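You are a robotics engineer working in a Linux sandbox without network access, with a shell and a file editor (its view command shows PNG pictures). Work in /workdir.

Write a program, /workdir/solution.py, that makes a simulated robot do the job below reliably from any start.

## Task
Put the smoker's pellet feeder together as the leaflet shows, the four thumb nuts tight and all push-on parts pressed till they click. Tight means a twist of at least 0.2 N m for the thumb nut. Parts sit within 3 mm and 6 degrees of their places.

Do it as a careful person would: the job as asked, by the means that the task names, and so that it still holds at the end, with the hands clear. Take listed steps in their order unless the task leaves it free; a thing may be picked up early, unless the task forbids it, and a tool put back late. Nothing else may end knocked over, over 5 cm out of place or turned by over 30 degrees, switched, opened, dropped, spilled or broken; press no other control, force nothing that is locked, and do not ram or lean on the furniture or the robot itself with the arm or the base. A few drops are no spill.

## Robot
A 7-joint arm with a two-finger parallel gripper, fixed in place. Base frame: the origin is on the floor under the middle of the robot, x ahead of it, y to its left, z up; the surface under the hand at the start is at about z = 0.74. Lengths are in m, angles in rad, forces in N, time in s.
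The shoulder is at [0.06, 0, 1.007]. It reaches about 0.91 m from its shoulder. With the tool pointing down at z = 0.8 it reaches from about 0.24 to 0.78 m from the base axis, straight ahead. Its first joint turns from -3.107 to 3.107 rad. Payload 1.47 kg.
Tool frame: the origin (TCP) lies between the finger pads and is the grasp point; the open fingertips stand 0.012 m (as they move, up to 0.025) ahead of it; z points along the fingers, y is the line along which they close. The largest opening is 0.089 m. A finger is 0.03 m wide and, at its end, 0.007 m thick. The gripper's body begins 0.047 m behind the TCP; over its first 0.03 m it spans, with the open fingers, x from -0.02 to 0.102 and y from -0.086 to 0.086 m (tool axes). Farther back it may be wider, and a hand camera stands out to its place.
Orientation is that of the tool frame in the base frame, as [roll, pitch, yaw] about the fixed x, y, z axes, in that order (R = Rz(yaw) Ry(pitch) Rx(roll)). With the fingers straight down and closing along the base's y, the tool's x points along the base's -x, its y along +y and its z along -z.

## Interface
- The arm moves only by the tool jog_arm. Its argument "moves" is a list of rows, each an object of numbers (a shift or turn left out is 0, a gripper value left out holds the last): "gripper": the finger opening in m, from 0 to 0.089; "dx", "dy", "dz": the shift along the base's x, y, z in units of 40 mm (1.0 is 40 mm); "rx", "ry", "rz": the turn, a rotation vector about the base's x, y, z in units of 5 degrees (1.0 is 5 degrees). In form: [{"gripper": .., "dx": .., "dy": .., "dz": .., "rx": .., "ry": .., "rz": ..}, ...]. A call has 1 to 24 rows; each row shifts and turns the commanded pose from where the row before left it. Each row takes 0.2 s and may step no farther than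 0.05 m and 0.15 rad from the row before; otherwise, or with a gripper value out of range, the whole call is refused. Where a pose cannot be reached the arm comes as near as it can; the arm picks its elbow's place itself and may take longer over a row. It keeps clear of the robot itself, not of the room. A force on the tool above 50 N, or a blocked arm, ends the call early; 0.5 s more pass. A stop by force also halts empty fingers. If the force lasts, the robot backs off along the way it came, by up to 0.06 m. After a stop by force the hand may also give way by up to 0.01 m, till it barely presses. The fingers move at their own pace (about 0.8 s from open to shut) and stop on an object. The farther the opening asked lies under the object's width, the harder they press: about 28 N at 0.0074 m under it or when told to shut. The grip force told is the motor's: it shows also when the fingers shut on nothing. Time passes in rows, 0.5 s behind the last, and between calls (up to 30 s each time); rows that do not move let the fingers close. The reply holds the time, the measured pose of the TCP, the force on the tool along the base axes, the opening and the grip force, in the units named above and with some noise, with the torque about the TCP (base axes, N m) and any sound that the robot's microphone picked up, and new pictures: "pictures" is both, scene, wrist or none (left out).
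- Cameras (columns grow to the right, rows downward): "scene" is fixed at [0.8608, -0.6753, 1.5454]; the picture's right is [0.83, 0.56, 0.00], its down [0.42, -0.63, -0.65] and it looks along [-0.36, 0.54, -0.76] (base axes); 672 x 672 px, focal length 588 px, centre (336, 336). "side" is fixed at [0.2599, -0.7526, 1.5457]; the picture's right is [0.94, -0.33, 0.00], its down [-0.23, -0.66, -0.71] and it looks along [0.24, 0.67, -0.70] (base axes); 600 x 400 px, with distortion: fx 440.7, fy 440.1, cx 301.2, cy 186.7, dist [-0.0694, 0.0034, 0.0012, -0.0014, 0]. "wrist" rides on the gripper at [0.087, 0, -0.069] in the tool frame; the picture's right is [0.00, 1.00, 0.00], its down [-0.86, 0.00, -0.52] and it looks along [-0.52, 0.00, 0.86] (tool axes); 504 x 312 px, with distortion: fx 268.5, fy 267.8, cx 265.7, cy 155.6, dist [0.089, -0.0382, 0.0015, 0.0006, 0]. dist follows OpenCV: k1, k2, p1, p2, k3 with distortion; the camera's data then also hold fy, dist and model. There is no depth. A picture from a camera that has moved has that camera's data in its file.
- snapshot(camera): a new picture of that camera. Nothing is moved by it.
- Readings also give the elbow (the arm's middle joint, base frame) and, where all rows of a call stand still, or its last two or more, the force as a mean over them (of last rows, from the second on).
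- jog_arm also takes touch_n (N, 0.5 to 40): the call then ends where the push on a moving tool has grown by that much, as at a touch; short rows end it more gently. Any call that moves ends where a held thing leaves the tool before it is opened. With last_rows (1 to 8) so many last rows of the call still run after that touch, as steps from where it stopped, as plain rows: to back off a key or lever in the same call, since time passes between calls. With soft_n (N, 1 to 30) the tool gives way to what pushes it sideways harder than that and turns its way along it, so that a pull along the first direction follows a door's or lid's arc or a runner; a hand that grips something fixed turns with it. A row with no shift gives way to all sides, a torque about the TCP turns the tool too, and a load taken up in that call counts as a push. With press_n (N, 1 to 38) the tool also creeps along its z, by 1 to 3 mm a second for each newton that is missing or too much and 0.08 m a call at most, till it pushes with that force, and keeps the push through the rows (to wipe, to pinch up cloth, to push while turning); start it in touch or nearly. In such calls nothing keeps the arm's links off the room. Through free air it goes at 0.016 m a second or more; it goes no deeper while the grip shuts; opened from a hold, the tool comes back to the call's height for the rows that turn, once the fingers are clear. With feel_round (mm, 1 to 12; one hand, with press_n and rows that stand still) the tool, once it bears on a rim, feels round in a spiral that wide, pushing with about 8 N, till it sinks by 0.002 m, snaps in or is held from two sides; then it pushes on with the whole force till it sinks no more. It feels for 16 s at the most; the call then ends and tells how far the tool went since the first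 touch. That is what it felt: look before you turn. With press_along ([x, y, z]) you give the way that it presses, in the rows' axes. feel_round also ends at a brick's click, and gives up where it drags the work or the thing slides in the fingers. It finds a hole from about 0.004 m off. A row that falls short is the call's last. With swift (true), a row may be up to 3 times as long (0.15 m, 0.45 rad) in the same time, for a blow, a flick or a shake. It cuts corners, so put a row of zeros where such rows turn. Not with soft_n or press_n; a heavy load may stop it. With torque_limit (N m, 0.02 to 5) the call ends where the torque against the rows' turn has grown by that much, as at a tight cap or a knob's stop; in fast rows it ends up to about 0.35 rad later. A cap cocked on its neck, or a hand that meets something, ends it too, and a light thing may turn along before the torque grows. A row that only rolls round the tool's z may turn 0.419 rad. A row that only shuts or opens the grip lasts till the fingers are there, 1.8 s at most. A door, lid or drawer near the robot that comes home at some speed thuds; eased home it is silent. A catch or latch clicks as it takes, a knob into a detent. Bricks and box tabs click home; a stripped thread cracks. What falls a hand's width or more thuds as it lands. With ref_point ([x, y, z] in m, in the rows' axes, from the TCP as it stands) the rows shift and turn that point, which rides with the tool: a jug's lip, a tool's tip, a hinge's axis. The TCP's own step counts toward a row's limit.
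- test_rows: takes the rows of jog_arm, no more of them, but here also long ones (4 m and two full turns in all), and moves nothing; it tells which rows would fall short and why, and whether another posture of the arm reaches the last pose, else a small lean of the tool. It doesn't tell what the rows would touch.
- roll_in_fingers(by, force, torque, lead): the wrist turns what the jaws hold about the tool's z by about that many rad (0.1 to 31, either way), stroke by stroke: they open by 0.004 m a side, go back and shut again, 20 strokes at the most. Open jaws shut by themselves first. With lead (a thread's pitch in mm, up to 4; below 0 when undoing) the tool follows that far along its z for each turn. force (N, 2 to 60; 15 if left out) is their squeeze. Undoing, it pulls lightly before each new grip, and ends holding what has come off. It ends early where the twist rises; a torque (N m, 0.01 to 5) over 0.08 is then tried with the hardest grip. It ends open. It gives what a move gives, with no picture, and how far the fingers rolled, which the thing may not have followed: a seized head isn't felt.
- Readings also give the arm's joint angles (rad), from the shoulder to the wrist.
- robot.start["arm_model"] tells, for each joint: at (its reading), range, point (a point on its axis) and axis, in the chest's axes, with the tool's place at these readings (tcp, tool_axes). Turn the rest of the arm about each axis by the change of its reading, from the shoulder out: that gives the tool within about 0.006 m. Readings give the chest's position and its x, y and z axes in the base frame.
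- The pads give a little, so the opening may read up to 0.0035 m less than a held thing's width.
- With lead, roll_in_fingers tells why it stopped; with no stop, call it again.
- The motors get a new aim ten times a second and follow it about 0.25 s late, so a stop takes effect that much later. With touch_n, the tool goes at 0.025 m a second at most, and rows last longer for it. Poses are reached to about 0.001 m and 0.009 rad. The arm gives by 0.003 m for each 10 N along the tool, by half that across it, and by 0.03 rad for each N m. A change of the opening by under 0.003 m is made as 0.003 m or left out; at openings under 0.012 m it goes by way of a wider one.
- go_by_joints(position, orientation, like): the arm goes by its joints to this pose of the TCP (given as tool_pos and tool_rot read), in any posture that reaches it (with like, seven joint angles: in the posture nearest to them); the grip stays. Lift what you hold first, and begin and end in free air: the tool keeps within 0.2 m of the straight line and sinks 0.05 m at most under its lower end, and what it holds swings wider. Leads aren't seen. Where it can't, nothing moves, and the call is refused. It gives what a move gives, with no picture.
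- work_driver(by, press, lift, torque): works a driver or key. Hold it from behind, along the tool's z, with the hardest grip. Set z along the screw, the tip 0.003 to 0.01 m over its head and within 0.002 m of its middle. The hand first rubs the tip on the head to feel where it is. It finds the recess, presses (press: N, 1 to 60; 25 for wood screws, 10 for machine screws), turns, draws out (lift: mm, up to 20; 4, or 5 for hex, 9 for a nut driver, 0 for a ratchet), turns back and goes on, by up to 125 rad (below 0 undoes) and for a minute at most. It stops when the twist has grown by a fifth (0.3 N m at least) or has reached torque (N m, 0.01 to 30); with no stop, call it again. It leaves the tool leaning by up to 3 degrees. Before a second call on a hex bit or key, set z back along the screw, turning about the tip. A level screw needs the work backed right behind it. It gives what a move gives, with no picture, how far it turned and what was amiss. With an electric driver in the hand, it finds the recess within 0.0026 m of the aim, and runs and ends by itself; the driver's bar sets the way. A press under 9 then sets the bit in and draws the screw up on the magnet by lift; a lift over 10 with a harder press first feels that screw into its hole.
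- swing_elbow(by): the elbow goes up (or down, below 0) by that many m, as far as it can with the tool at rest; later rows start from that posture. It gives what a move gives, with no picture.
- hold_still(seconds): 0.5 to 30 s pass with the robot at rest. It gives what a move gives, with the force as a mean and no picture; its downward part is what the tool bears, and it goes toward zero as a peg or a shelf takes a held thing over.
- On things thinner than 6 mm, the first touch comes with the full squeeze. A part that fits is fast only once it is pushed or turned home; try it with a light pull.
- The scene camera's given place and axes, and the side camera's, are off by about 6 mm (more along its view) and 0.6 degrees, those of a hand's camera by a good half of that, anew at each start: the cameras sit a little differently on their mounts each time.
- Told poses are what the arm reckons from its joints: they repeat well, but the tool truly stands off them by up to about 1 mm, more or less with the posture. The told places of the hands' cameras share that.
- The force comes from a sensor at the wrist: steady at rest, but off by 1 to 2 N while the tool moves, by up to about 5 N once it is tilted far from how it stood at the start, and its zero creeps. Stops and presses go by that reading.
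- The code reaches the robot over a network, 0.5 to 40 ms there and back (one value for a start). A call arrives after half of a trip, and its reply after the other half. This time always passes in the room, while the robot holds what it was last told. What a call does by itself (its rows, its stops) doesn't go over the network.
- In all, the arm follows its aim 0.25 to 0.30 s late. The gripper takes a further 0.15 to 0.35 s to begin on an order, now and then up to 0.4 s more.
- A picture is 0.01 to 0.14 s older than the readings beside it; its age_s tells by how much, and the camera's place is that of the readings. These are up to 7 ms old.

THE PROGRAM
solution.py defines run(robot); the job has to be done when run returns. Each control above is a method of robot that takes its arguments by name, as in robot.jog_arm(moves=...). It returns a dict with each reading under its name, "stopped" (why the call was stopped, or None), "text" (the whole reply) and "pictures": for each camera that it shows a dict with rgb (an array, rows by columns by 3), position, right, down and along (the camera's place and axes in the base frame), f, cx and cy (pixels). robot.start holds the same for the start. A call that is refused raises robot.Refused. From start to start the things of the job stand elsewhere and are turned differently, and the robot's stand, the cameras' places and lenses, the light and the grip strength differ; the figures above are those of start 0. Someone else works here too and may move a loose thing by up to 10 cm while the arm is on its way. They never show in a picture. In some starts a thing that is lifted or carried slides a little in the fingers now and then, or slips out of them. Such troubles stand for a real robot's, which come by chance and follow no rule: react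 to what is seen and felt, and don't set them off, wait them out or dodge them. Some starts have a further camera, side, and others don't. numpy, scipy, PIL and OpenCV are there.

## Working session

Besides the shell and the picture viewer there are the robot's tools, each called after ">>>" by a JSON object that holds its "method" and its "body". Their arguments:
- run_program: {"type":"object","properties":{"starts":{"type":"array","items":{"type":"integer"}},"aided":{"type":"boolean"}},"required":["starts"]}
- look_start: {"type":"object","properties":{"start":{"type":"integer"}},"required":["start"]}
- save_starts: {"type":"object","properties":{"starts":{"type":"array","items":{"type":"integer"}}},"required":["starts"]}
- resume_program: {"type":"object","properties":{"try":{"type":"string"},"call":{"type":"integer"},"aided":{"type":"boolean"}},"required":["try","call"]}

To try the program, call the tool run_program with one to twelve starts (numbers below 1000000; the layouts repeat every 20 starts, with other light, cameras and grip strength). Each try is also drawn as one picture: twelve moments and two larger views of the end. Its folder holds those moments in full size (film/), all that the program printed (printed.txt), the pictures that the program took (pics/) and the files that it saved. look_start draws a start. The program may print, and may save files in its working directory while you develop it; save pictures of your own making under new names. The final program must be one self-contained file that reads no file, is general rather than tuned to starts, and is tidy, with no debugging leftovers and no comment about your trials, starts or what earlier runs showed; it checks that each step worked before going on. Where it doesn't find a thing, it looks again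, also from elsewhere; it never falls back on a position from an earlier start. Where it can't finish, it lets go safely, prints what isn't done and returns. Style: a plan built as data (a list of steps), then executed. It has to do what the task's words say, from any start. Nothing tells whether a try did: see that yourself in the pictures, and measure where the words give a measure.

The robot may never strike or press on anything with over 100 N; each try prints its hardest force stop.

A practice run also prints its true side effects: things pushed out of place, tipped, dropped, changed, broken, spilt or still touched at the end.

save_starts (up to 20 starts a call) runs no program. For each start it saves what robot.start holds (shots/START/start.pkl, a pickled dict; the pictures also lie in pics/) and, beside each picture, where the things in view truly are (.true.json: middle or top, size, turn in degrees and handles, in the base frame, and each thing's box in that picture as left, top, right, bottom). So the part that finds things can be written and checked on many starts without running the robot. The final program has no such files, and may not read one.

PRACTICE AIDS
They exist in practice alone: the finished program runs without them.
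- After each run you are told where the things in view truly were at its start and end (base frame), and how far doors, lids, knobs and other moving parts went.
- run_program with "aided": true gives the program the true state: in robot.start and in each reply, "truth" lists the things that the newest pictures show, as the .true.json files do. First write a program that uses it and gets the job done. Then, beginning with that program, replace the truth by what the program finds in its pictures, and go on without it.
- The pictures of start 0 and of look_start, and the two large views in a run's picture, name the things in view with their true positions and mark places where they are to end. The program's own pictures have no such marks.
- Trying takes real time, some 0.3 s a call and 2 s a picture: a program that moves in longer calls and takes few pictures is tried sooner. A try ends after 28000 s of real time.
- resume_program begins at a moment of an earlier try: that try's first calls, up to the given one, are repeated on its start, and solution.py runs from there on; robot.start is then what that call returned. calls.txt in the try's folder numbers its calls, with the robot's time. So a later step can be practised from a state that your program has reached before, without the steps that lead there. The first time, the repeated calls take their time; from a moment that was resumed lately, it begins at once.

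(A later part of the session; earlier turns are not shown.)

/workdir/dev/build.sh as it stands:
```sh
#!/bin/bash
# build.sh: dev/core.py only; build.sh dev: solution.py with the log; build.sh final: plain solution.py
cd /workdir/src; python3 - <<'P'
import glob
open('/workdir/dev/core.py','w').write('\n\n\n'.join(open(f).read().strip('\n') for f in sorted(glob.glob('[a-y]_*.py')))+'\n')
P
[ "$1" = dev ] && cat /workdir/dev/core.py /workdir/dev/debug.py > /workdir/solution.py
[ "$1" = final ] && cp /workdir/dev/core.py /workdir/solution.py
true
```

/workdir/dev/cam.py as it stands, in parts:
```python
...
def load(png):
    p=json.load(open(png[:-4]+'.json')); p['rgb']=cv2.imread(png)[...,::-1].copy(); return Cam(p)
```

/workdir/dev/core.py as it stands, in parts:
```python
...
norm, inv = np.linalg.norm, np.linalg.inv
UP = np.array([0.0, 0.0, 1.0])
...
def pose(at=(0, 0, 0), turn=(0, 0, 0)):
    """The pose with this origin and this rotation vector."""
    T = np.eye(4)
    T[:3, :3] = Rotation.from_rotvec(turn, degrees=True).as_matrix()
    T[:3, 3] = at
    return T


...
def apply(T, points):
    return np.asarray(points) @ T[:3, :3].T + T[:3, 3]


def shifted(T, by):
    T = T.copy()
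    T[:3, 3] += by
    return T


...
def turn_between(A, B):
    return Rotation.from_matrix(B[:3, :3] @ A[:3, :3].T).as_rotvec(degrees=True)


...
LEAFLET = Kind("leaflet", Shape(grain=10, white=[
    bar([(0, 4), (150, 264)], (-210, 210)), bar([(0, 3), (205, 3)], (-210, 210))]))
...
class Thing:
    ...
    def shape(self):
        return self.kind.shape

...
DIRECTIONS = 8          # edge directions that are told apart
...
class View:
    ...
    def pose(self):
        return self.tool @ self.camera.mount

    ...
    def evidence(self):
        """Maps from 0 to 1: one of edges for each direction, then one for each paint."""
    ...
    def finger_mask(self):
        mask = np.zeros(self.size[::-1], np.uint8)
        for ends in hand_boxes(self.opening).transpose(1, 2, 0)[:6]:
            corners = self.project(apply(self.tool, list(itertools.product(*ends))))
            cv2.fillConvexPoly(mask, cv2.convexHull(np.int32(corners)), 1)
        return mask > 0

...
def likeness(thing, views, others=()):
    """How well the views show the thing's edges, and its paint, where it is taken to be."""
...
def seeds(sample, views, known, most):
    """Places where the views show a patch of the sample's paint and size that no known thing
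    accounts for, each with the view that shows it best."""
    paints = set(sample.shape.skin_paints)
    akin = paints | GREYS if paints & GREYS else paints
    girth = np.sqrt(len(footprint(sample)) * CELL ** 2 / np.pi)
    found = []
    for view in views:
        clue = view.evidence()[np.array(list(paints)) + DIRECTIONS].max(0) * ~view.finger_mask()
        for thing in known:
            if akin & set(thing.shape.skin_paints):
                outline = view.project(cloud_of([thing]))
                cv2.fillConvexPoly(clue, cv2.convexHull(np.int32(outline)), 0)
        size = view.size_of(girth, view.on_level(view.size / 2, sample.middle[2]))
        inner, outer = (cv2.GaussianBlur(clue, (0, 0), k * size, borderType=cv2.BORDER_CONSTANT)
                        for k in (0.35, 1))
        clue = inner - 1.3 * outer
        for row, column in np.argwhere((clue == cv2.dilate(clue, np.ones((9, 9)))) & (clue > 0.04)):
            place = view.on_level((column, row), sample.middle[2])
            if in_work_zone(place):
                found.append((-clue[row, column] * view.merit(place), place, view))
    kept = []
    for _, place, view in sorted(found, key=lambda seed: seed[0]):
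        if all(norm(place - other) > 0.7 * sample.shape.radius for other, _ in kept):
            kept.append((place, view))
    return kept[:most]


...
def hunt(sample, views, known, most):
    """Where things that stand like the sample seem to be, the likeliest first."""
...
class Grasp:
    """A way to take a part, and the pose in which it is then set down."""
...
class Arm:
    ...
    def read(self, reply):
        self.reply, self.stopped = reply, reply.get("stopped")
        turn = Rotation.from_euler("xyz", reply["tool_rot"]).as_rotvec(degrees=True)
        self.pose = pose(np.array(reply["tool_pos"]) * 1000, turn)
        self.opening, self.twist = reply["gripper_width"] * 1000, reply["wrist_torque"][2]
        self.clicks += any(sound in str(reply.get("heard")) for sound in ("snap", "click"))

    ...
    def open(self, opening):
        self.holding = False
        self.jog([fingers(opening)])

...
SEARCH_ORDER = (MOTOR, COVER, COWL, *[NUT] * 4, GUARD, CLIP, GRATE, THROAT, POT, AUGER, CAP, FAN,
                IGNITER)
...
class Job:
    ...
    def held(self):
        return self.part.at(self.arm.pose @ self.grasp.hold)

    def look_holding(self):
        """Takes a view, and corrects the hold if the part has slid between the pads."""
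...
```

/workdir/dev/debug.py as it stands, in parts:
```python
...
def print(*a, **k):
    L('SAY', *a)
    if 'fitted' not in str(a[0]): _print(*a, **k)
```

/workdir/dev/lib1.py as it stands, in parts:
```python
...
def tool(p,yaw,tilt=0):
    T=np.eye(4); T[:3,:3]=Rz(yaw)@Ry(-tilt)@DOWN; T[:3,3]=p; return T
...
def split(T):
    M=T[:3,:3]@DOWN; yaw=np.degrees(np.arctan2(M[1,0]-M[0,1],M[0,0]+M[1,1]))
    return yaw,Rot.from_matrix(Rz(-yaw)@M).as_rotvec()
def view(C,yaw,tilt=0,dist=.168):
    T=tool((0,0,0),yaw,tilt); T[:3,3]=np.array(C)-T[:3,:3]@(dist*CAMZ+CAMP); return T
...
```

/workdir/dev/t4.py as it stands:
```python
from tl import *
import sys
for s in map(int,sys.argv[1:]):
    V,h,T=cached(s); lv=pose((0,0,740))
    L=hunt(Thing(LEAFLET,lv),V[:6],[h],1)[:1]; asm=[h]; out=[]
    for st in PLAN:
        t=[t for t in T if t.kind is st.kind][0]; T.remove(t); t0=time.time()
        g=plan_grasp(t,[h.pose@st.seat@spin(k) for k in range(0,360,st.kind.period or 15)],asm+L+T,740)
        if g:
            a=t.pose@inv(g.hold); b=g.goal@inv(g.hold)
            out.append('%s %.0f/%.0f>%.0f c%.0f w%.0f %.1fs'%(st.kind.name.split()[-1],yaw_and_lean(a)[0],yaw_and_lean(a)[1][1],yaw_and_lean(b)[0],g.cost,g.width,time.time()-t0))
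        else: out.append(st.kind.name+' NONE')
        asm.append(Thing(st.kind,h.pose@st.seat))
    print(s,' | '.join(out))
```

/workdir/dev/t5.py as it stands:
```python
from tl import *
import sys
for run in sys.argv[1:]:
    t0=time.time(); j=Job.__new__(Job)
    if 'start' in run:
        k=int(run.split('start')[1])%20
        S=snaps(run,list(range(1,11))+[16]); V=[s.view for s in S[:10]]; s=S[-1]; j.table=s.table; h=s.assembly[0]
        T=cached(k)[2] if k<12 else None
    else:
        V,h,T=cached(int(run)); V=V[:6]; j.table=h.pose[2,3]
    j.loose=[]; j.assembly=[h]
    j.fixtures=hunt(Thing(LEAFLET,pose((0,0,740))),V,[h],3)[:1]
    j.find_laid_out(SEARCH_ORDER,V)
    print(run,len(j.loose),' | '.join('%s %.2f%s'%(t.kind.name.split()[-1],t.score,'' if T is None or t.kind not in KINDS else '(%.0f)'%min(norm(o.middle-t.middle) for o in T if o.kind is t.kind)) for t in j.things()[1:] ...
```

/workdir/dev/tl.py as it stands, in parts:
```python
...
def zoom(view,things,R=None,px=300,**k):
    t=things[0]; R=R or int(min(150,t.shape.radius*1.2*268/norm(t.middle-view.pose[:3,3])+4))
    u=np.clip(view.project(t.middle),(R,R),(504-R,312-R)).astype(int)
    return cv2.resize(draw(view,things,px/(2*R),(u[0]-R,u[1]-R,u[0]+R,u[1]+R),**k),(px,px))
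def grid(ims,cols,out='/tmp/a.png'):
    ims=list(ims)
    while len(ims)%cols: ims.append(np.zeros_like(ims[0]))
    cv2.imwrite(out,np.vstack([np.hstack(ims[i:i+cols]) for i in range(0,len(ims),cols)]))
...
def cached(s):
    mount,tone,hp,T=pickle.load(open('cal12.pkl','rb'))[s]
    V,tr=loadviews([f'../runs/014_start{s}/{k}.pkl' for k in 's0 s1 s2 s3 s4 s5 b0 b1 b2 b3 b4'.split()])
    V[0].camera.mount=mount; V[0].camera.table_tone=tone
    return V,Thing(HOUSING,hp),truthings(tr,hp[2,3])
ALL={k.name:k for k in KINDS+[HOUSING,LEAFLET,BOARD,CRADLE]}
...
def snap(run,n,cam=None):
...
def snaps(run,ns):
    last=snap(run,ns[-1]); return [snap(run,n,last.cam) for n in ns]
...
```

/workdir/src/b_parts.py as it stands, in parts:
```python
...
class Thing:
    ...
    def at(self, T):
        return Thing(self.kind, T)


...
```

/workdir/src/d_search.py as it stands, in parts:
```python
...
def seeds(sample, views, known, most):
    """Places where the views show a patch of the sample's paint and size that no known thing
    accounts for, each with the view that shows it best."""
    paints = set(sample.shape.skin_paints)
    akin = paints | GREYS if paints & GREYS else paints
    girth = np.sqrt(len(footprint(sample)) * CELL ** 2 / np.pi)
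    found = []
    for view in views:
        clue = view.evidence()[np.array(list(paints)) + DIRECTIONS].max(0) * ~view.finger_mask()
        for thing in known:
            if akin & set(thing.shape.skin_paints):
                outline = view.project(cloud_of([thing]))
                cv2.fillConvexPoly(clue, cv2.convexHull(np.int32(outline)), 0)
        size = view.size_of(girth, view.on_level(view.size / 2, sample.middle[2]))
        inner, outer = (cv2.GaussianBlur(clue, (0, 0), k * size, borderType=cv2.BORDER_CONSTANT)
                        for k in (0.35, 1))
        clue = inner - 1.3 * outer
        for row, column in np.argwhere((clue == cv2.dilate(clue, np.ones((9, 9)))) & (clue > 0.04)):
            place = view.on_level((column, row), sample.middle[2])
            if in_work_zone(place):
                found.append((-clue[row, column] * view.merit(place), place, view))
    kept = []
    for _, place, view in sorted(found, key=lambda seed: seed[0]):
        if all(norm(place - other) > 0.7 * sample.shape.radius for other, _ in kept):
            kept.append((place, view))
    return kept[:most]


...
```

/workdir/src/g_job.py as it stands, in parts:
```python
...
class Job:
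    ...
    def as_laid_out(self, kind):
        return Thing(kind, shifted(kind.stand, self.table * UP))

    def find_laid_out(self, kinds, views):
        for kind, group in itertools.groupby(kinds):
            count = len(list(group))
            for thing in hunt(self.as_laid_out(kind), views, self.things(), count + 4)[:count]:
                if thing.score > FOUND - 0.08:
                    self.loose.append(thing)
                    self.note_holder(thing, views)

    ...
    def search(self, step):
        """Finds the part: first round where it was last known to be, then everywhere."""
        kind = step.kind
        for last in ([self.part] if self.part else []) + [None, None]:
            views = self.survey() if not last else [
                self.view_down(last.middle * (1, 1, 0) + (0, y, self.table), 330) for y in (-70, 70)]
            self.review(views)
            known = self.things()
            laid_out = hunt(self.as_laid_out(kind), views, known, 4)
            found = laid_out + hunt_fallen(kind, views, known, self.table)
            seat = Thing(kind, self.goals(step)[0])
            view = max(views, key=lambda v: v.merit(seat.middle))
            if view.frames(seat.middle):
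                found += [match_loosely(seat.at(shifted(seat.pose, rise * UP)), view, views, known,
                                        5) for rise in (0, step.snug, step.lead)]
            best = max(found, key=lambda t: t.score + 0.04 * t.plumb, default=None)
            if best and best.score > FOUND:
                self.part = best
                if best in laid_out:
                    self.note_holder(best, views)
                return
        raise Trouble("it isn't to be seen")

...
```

View /tmp/a.png

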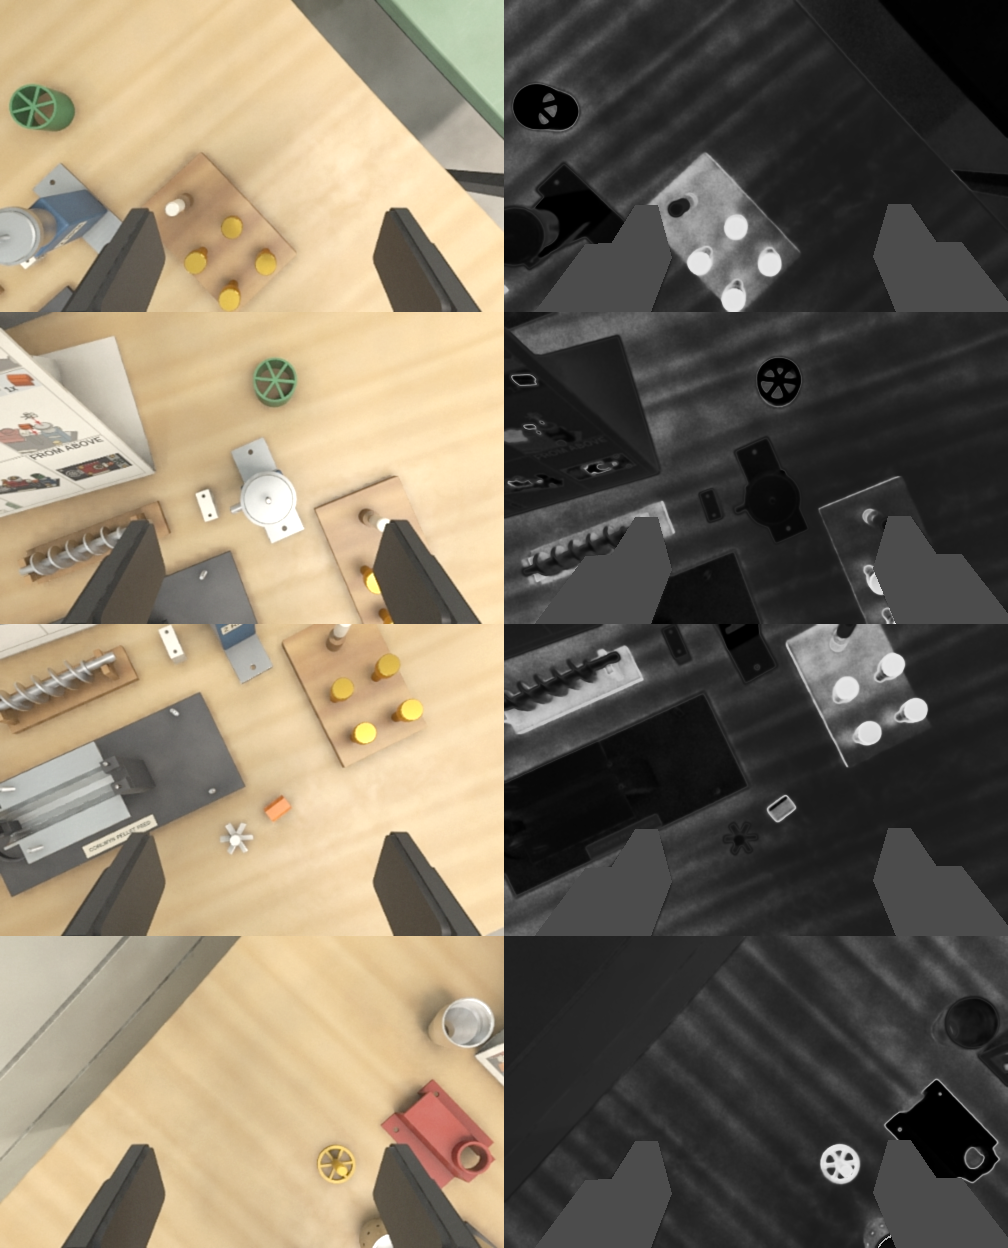

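```bash
cd /workdir/dev; cat > t8.py <<'E'
from tl import *
import core,sys,inspect
src=inspect.getsource(core.seeds)
res={}
sets=['015_start%d'%i for i in range(4)]+['016_start%d'%i for i in range(4)]+[str(i) for i in range(4,12)]
data=[]
for run in sets:
    if 'start' in run:
        k=int(run.split('start')[1])%20
        S=snaps(run,list(range(1,11))+[16]); V=[s.view for s in S[:10]]; s=S[-1]; table=s.table; h=s.assembly[0]
        T=cached(k)[2]
    else:
        V,h,T=cached(int(run)); V=V[:6]; table=h.pose[2,3]
    fx=hunt(Thing(LEAFLET,pose((0,0,740))),V,[h],3)[:1]
    for p in (1,2,3):
        g=dict(vars(core)); exec(src.replace('.max(0) * ~view','.max(0) ** %d * ~view'%p),g)
        known=[h]+fx
        for kind,grp in itertools.groupby(SEARCH_ORDER):
            sd=g['seeds'](Thing(kind,shifted(kind.stand,table*UP)),V,known,30)
            ts=[t for t in T if t.kind is kind]
            r=max(([i for i,(q,v) in enumerate(sd) if norm(q-t.middle)<0.6*kind.shape.radius]+[99])[0] for t in ts)
            res.setdefault((kind.name,p),[]).append(r); known+=ts
for k in sorted(res): print(k,res[k])
E
./r t8.py
```

```text
('auger', 1) [2, 2, 2, 2, 2, 2, 2, 2, 2, 2, 2, 2, 2, 2, 2, 2]
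('auger', 2) [2, 2, 2, 2, 2, 2, 2, 2, 2, 2, 2, 2, 2, 2, 2, 2]
('auger', 3) [2, 2, 2, 2, 2, 2, 2, 2, 2, 2, 2, 2, 2, 2, 2, 2]
('bearing cap', 1) [0, 0, 1, 0, 0, 0, 1, 0, 0, 0, 1, 0, 0, 1, 0, 0]
('bearing cap', 2) [0, 0, 1, 0, 0, 0, 1, 0, 0, 0, 1, 0, 0, 0, 0, 0]
('bearing cap', 3) [0, 0, 1, 0, 0, 0, 1, 0, 0, 0, 1, 0, 0, 0, 0, 0]
('burn grate', 1) [0, 0, 0, 0, 0, 0, 0, 0, 0, 0, 0, 0, 0, 0, 0, 1]
('burn grate', 2) [0, 0, 0, 0, 0, 0, 0, 0, 0, 0, 0, 0, 0, 0, 0, 1]
('burn grate', 3) [0, 0, 0, 0, 0, 0, 0, 0, 0, 0, 0, 0, 0, 0, 0, 1]
('cooling fan', 1) [0, 0, 0, 0, 0, 0, 0, 0, 0, 0, 0, 0, 0, 0, 0, 0]
('cooling fan', 2) [0, 0, 0, 0, 0, 0, 0, 0, 0, 0, 0, 0, 0, 0, 0, 0]
('cooling fan', 3) [0, 0, 0, 0, 0, 0, 0, 0, 0, 0, 0, 0, 0, 0, 0, 0]
('coupling clip', 1) [0, 0, 0, 0, 0, 0, 0, 0, 0, 0, 0, 0, 0, 0, 0, 0]
('coupling clip', 2) [0, 0, 0, 0, 0, 0, 0, 0, 0, 0, 0, 0, 0, 0, 0, 0]
('coupling clip', 3) [0, 0, 0, 0, 0, 0, 0, 0, 0, 0, 0, 0, 0, 0, 0, 0]
('fan cowl', 1) [0, 1, 2, 1, 0, 1, 1, 1, 0, 0, 0, 0, 0, 0, 0, 1]
('fan cowl', 2) [0, 0, 1, 1, 0, 0, 1, 1, 0, 0, 0, 0, 0, 0, 0, 0]
('fan cowl', 3) [0, 0, 0, 0, 0, 0, 0, 1, 0, 0, 0, 0, 0, 0, 0, 0]
('feed throat', 1) [5, 3, 1, 4, 5, 3, 3, 4, 4, 2, 4, 3, 99, 3, 1, 1]
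('feed throat', 2) [4, 3, 1, 4, 4, 3, 99, 3, 3, 1, 4, 3, 99, 4, 1, 1]
('feed throat', 3) [4, 2, 1, 3, 4, 3, 99, 3, 99, 4, 4, 3, 99, 4, 1, 1]
('finger guard', 1) [0, 0, 1, 1, 0, 0, 1, 1, 0, 0, 1, 0, 0, 0, 0, 0]
('finger guard', 2) [0, 0, 1, 0, 0, 0, 1, 0, 0, 0, 0, 0, 0, 0, 0, 0]
('finger guard', 3) [0, 0, 1, 0, 0, 0, 0, 0, 0, 0, 0, 0, 0, 0, 0, 0]
('fire pot', 1) [0, 0, 0, 0, 0, 0, 0, 0, 0, 0, 1, 1, 0, 0, 0, 0]
('fire pot', 2) [0, 0, 0, 0, 0, 0, 0, 0, 0, 0, 0, 0, 0, 0, 0, 0]
('fire pot', 3) [0, 0, 0, 0, 0, 0, 0, 0, 0, 0, 0, 0, 0, 0, 0, 0]
('gear motor', 1) [1, 1, 1, 1, 1, 1, 1, 1, 1, 1, 1, 0, 1, 1, 1, 1]
('gear motor', 2) [1, 1, 1, 1, 1, 1, 1, 1, 1, 1, 0, 0, 1, 1, 1, 1]
('gear motor', 3) [1, 1, 1, 1, 1, 1, 1, 1, 1, 1, 0, 0, 1, 0, 1, 1]
('igniter', 1) [0, 0, 0, 0, 0, 0, 0, 0, 0, 0, 0, 0, 0, 0, 0, 0]
('igniter', 2) [0, 0, 0, 0, 0, 0, 0, 0, 0, 0, 0, 0, 0, 0, 0, 0]
('igniter', 3) [0, 0, 0, 0, 0, 0, 0, 0, 0, 0, 0, 0, 0, 0, 0, 0]
('thumb nut', 1) [3, 8, 7, 11, 3, 7, 7, 10, 5, 4, 17, 6, 4, 4, 16, 5]
('thumb nut', 2) [3, 4, 4, 3, 3, 5, 4, 3, 3, 3, 5, 8, 3, 3, 4, 4]
('thumb nut', 3) [3, 3, 3, 3, 3, 3, 3, 3, 3, 3, 3, 9, 3, 3, 3, 4]
('trough cover', 1) [0, 0, 0, 0, 0, 0, 0, 0, 0, 0, 0, 0, 0, 0, 0, 0]
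('trough cover', 2) [0, 0, 0, 0, 0, 0, 0, 0, 0, 0, 0, 0, 0, 0, 0, 0]
('trough cover', 3) [0, 0, 0, 0, 0, 0, 0, 0, 0, 0, 0, 0, 0, 0, 0, 0]
```

```bash
cd /workdir; python3 - <<'E'
import re
p='src/d_search.py'; s=open(p).read()
s=s.replace("""        clue = view.evidence()[np.array(list(paints)) + DIRECTIONS].max(0) * ~view.finger_mask()
""","""        clue = view.evidence()[np.array(list(paints)) + DIRECTIONS].max(0) ** 2
        clue[view.finger_mask()] = 0
""").replace("(clue > 0.04)","(clue > 0.02)")
open(p,'w').write(s)
p='src/g_job.py'; s=open(p).read()
s=s.replace("count + 4)[:count]","count + 7)[:count]").replace("laid_out = hunt(self.as_laid_out(kind), views, known, 4)","laid_out = hunt(self.as_laid_out(kind), views, known, 6)")
open(p,'w').write(s)
E
dev/build.sh dev; (dev/r t5.py 015_start1 015_start3 016_start2 6 8 > /tmp/o1.txt &) ; dev/r t4.py 0 1 2 3 4 5 6 7 8 9 10 11; sleep 60; cat /tmp/o1.txt
```

```text
0 pot 225/-0>253 c6 w60 0.2s | igniter 150/-0>199 c7 w16 0.2s | grate 195/-0>192 c9 w12 0.1s | auger 255/-0>270 c14 w32 0.0s | cap 257/-0>270 c9 w40 0.0s | cover 263/-0>270 c8 w45 0.0s | nut 135/-0>184 c9 w26 0.2s | nut 150/-0>199 c9 w26 0.2s | motor 165/-0>169 c5 w56 0.1s | nut 60/-0>4 c9 w26 0.2s | nut 150/-0>184 c6 w26 0.2s | clip 53/-0>90 c13 w22 0.0s | fan 165/-0>164 c7 w14 0.1s | cowl 150/25>164 c23 w56 0.3s | throat 225/-0>184 c3 w58 0.1s | guard 195/-0>184 c8 w13 0.1s
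1 pot 225/-0>251 c7 w60 0.2s | igniter 150/-0>194 c7 w16 0.2s | grate 225/-0>187 c9 w12 0.1s | auger 270/-0>270 c14 w32 0.0s | cap 268/-0>270 c10 w40 0.0s | cover 264/-0>270 c9 w45 0.0s | nut 135/-0>179 c9 w26 0.2s | nut 150/-0>194 c9 w26 0.2s | motor 165/-0>162 c5 w56 0.1s | nut 90/-0>-1 c9 w26 0.2s | nut 150/-0>179 c6 w26 0.2s | clip 102/-0>90 c12 w22 0.1s | fan 135/-0>156 c7 w14 0.1s | cowl 150/35>177 c32 w56 0.4s | throat 210/35>184 c30 w58 0.3s | guard 225/-0>176 c8 w13 0.1s
2 pot 240/-0>261 c8 w60 0.2s | igniter 135/-0>193 c7 w16 0.2s | grate 225/-0>201 c9 w12 0.1s | auger 92/-0>90 c14 w32 0.0s | cap 269/-0>270 c11 w40 0.0s | cover 267/-0>270 c8 w45 0.0s | nut 150/-0>193 c9 w26 0.2s | nut 135/-0>193 c8 w26 0.3s | motor 165/-0>163 c6 w56 0.1s | nut 45/-0>-2 c9 w26 0.3s | nut 135/-0>178 c6 w26 0.3s | clip 74/-0>90 c12 w22 0.1s | fan 150/-0>135 c8 w14 0.2s | cowl 165/45>167 c36 w56 0.4s | throat 210/17>177 c16 w58 0.3s | guard 195/-0>190 c8 w13 0.2s
3 pot 255/-0>256 c7 w60 0.2s | igniter 150/-0>197 c7 w16 0.2s | grate 240/-0>189 c9 w12 0.1s | auger 269/-0>270 c17 w32 0.1s | cap 99/-0>90 c10 w40 0.0s | cover 278/-0>270 c8 w45 0.0s | nut 120/-0>167 c9 w26 0.2s | nut 135/-0>182 c8 w26 0.2s | motor 165/-0>166 c7 w56 0.1s | nut 45/-0>2 c9 w26 0.2s | nut 150/-0>182 c6 w26 0.2s | clip 87/-10>270 c32 w22 0.2s | fan 150/-0>161 c6 w14 0.1s | cowl 180/45>195 c37 w56 0.3s | throat 210/35>183 c26 w58 0.5s | guard 195/-0>167 c8 w13 0.2s
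4 pot 225/-0>250 c7 w60 0.3s | igniter 150/-0>193 c7 w16 0.3s | grate 225/-0>205 c9 w12 0.2s | auger 272/-0>270 c17 w32 0.1s | cap 272/-0>270 c9 w40 0.0s | cover 262/35>270 c34 w45 0.1s | nut 135/-0>178 c9 w26 0.2s | nut 150/-0>193 c9 w26 0.2s | motor 165/-0>157 c4 w56 0.1s | nut 105/-0>-2 c9 w26 0.2s | nut 150/-0>178 c6 w26 0.2s | clip 121/-0>90 c12 w22 0.0s | fan 150/-0>173 c6 w14 0.1s | cowl 150/17>178 c20 w56 0.3s | throat 210/-0>173 c3 w58 0.2s | guard 225/-0>180 c8 w13 0.1s
5 pot 255/-0>248 c7 w60 0.2s | igniter 135/-0>194 c7 w16 0.2s | grate 210/-0>188 c9 w12 0.1s | auger 275/-0>270 c14 w32 0.0s | cap 122/-0>90 c9 w40 0.0s | cover 261/10>270 c19 w45 0.1s | nut 135/-0>179 c9 w26 0.2s | nut 150/-0>194 c9 w26 0.2s | motor 165/-0>163 c6 w56 0.1s | nut 105/-0>-1 c9 w26 0.2s | nut 135/-0>179 c6 w26 0.2s | clip 126/-0>90 c12 w22 0.1s | fan 150/-0>160 c6 w14 0.1s | cowl 120/17>161 c19 w56 0.4s | throat 225/-0>182 c3 w58 0.2s | guard 210/-0>203 c8 w13 0.2s
6 pot 210/-0>252 c6 w60 0.2s | igniter 150/-0>196 c7 w16 0.2s | grate 210/-0>198 c9 w12 0.1s | auger 265/-0>270 c14 w32 0.0s | cap 114/-0>90 c9 w40 0.0s | cover 268/-0>270 c7 w45 0.0s | nut 150/-0>196 c9 w26 0.2s | nut 165/-0>196 c9 w26 0.2s | motor 165/-0>167 c3 w56 0.1s | nut 75/-0>1 c9 w26 0.2s | nut 150/-0>181 c6 w26 0.3s | clip 86/-0>90 c13 w22 0.1s | fan 150/-0>167 c6 w14 0.2s | cowl 150/17>176 c21 w56 0.5s | throat 210/-0>177 c3 w58 0.3s | guard 210/-0>184 c8 w13 0.2s
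7 pot 240/-0>255 c6 w60 0.2s | igniter 135/-0>195 c6 w16 0.2s | grate 225/-0>211 c9 w12 0.1s | auger 250/-0>270 c14 w32 0.0s | cap 250/-0>270 c11 w40 0.0s | cover 280/-0>270 c7 w45 0.0s | nut 150/-0>195 c9 w26 0.2s | nut 135/-0>195 c8 w26 0.2s | motor 165/-0>156 c7 w56 0.1s | nut 45/-0>-0 c9 w26 0.2s | nut 135/-0>180 c6 w26 0.2s | clip 67/-0>90 c13 w22 0.1s | fan 150/-0>170 c6 w14 0.1s | cowl 165/17>153 c19 w56 0.3s | throat 225/-0>180 c6 w58 0.2s | guard 210/-0>192 c8 w13 0.1s
8 pot 225/-0>253 c6 w60 0.2s | igniter 150/10>199 c15 w16 0.4s | grate 225/-0>198 c9 w12 0.1s | auger 270/-0>270 c16 w32 0.1s | cap 272/-0>270 c11 w40 0.0s | cover 271/-0>270 c10 w45 0.0s | nut 120/-0>169 c9 w26 0.2s | nut 135/-0>184 c8 w26 0.2s | motor 165/-0>159 c7 w56 0.1s | nut 75/-0>4 c9 w26 0.2s | nut 150/-0>184 c6 w26 0.2s | clip 105/-0>90 c12 w22 0.0s | fan 135/-0>165 c7 w14 0.1s | cowl 150/45>180 c37 w56 0.3s | throat 210/17>178 c18 w58 0.3s | guard 210/-0>203 c8 w13 0.1s
9 pot 210/-0>248 c7 w60 0.1s | igniter 150/-0>199 c7 w16 0.2s | grate 225/-0>187 c9 w12 0.1s | auger 250/-0>270 c14 w32 0.0s | cap 286/-0>270 c10 w40 0.0s | cover 266/-0>270 c8 w45 0.0s | nut 135/-0>184 c9 w26 0.2s | nut 165/-0>214 c9 w26 0.2s | motor 165/-0>168 c3 w56 0.1s | nut 75/-0>4 c9 w26 0.2s | nut 150/-0>184 c6 w26 0.2s | clip 119/-0>90 c12 w22 0.0s | fan 165/-0>146 c7 w14 0.1s | cowl 150/17>171 c20 w56 0.3s | throat 210/-0>180 c3 w58 0.2s | guard 210/-0>187 c8 w13 0.2s
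10 pot 225/-0>252 c6 w60 0.2s | igniter 150/-0>200 c7 w16 0.2s | grate 240/-0>189 c9 w12 0.1s | auger 263/-0>270 c14 w32 0.0s | cap 278/-0>270 c12 w40 0.0s | cover 265/-0>270 c7 w45 0.0s | nut 150/-0>200 c10 w26 0.2s | nut 180/-0>200 c9 w26 0.2s | motor 165/-0>160 c4 w56 0.1s | nut 90/-0>5 c9 w26 0.2s | nut 150/-0>185 c6 w26 0.2s | clip 101/-0>90 c12 w22 0.1s | fan 150/-0>180 c8 w14 0.1s | cowl 165/17>155 c19 w56 0.3s | throat 210/-0>172 c7 w58 0.2s | guard 225/-0>168 c8 w13 0.1s
11 pot 225/-0>255 c6 w60 0.2s | igniter 150/-0>200 c7 w16 0.2s | grate 210/-0>189 c9 w12 0.1s | auger 99/-0>90 c14 w32 0.1s | cap 300/-0>270 c10 w40 0.0s | cover 272/-0>270 c10 w45 0.0s | nut 135/-0>185 c9 w26 0.2s | nut 165/-0>215 c9 w26 0.2s | motor 165/10>161 c13 w56 0.1s | nut 75/-0>5 c9 w26 0.2s | nut 135/-0>170 c6 w26 0.2s | clip 255/10>90 c34 w22 0.3s | fan 135/-0>173 c7 w14 0.1s | cowl 165/45>192 c36 w56 0.3s | throat 210/25>172 c21 w58 0.2s | guard 210/-0>191 c8 w13 0.1s
015_start1 16 leaflet 0.83 | cradle 0.00 | board 0.53 | motor 0.75(1) | cover 0.80(1) | cowl 0.80(1) | nut 0.81(1) | nut 0.81(1) | nut 0.80(1) | nut 0.80(1) | guard 0.80(1) | clip 0.72(1) | grate 0.61(1) | throat 0.72(1) | pot 0.69(1) | auger 0.63(1) | cap 0.76(2) | fan 0.73(1) | igniter 0.59(1) 52
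```

```bash
cd /workdir/dev; cat /tmp/o1.txt; cat > t9.py <<'E'
from tl import *
D=pickle.load(open('inhand.pkl','rb'))
print(len(D))
out=[]
for run,ref,n,name,hold in D:
    s=snap(run,n); j=Job.__new__(Job)
    class A: pass
    j.arm=A(); j.arm.pose=s.view.tool; j.look=lambda: s.view
    j.part=Thing(ALL[name],np.eye(4)); j.grasp=Grasp(0,hold,None)
    t0=time.time(); j.look_holding()
    c=j.grasp.hold@inv(hold); m=apply(hold,j.part.shape.middle)
    if norm(c-np.eye(4))>1e-6: print(run,n,name,apply(c,m)-m,turn_between(np.eye(4),c))
    out.append(time.time()-t0)
print(np.mean(out),np.max(out))
E
./r t9.py
```

```text
015_start1 16 leaflet 0.83 | cradle 0.00 | board 0.53 | motor 0.75(1) | cover 0.80(1) | cowl 0.80(1) | nut 0.81(1) | nut 0.81(1) | nut 0.80(1) | nut 0.80(1) | guard 0.80(1) | clip 0.72(1) | grate 0.61(1) | throat 0.72(1) | pot 0.69(1) | auger 0.63(1) | cap 0.76(2) | fan 0.73(1) | igniter 0.59(1) 52
015_start3 16 leaflet 0.81 | cradle 0.00 | board 0.51 | motor 0.76(1) | cover 0.80(1) | cowl 0.77(1) | nut 0.81(2) | nut 0.80(2) | nut 0.80(2) | nut 0.79(2) | guard 0.79(1) | clip 0.73(2) | grate 0.65(2) | throat 0.72(2) | pot 0.68(1) | auger 0.62(1) | cap 0.77(1) | fan 0.75(2) | igniter 0.53(2) 75
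98
015_start1 60 trough cover [-0.05 -0.03  5.4 ] [-0.  0.  0.]
015_start1 61 trough cover [-0.05 -0.03  5.4 ] [-0.  0.  0.]
016_start0 28 igniter [-4.53 -0.    3.01] [ 0.  -5.4  0. ]
016_start0 29 igniter [-2.62  0.02  4.02] [ 0. -0.  0.]
016_start2 38 auger [0.01 0.   1.8 ] [ 0.  0. -0.]
016_start3 45 auger [-1.61  0.04 -0.54] [ 0.   -5.57  0.  ]
0.31631479944501606 0.70247483253479
```

```bash
cd /workdir/dev; cat > t9b.py <<'E'
from tl import *
D=pickle.load(open('inhand.pkl','rb'))
ims=[]
for run,ref,n,name,hold in D:
    if (run,n) not in (('016_start0',28),('016_start0',29),('016_start2',38),('016_start3',45)): continue
    s=snap(run,n); j=Job.__new__(Job)
    class A: pass
    j.arm=A(); j.arm.pose=s.view.tool; j.look=lambda: s.view
    j.part=Thing(ALL[name],np.eye(4)); j.grasp=Grasp(0,hold,None)
    a=j.held(); r=snap(run,ref)
    j.look_holding(); s.view.carried=[]; b=j.held(); ra=a.at(r.view.tool@hold)
    print(run,ref,n,name,'ref',likeness(ra,[r.view]),'before',likeness(a,[s.view]),'after',likeness(b,[s.view]))
    ims+=[zoom(r.view,[ra],px=330),zoom(s.view,[a],px=330),zoom(s.view,[b],px=330)]
grid(ims,3)
E
./r t9b.py
```

```text
016_start0 24 28 igniter ref [0.4  0.24] before [0.26 0.46] after [0.52 0.48]
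016_start0 24 29 igniter ref [0.4  0.24] before [0.25 0.48] after [0.38 0.5 ]
016_start2 37 38 auger ref [0.47 0.57] before [0.48 0.71] after [0.61 0.73]
016_start3 40 45 auger ref [0.52 0.49] before [0.39 0.76] after [0.62 0.77]
```

View /tmp/a.png

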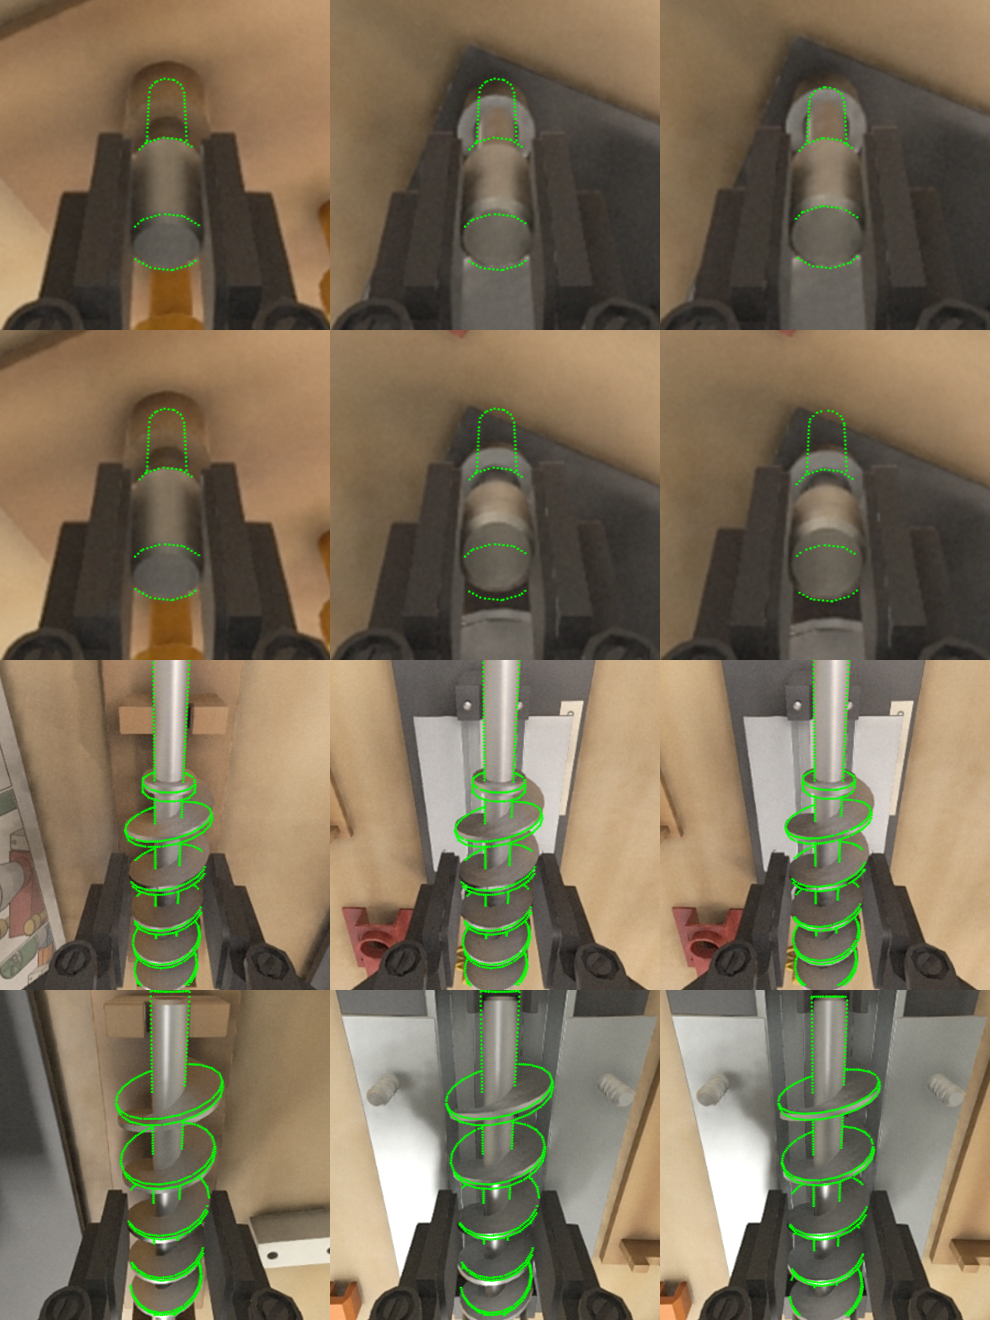

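```bash
cd /workdir; cat /tmp/o1.txt | cut -c1-330; dev/build.sh dev; python3 -c "import ast;ast.parse(open('solution.py').read())"; pgrep -af t5.py
```

```text
015_start1 16 leaflet 0.83 | cradle 0.00 | board 0.53 | motor 0.75(1) | cover 0.80(1) | cowl 0.80(1) | nut 0.81(1) | nut 0.81(1) | nut 0.80(1) | nut 0.80(1) | guard 0.80(1) | clip 0.72(1) | grate 0.61(1) | throat 0.72(1) | pot 0.69(1) | auger 0.63(1) | cap 0.76(2) | fan 0.73(1) | igniter 0.59(1) 52
015_start3 16 leaflet 0.81 | cradle 0.00 | board 0.51 | motor 0.76(1) | cover 0.80(1) | cowl 0.77(1) | nut 0.81(2) | nut 0.80(2) | nut 0.80(2) | nut 0.79(2) | guard 0.79(1) | clip 0.73(2) | grate 0.65(2) | throat 0.72(2) | pot 0.68(1) | auger 0.62(1) | cap 0.77(1) | fan 0.75(2) | igniter 0.53(2) 75
016_start2 16 leaflet 0.84 | cradle 0.00 | board 0.51 | motor 0.74(2) | cover 0.79(2) | cowl 0.79(2) | nut 0.83(2) | nut 0.82(2) | nut 0.81(2) | nut 0.78(2) | guard 0.81(2) | clip 0.71(2) | grate 0.67(3) | throat 0.73(2) | pot 0.72(2) | auger 0.62(2) | cap 0.76(2) | fan 0.77(2) | igniter 0.68(2) 64
4609 /bin/bash dev/r t5.py 015_start1 015_start3 016_start2 6 8
4611 timeout 550 python3 t5.py 015_start1 015_start3 016_start2 6 8
```

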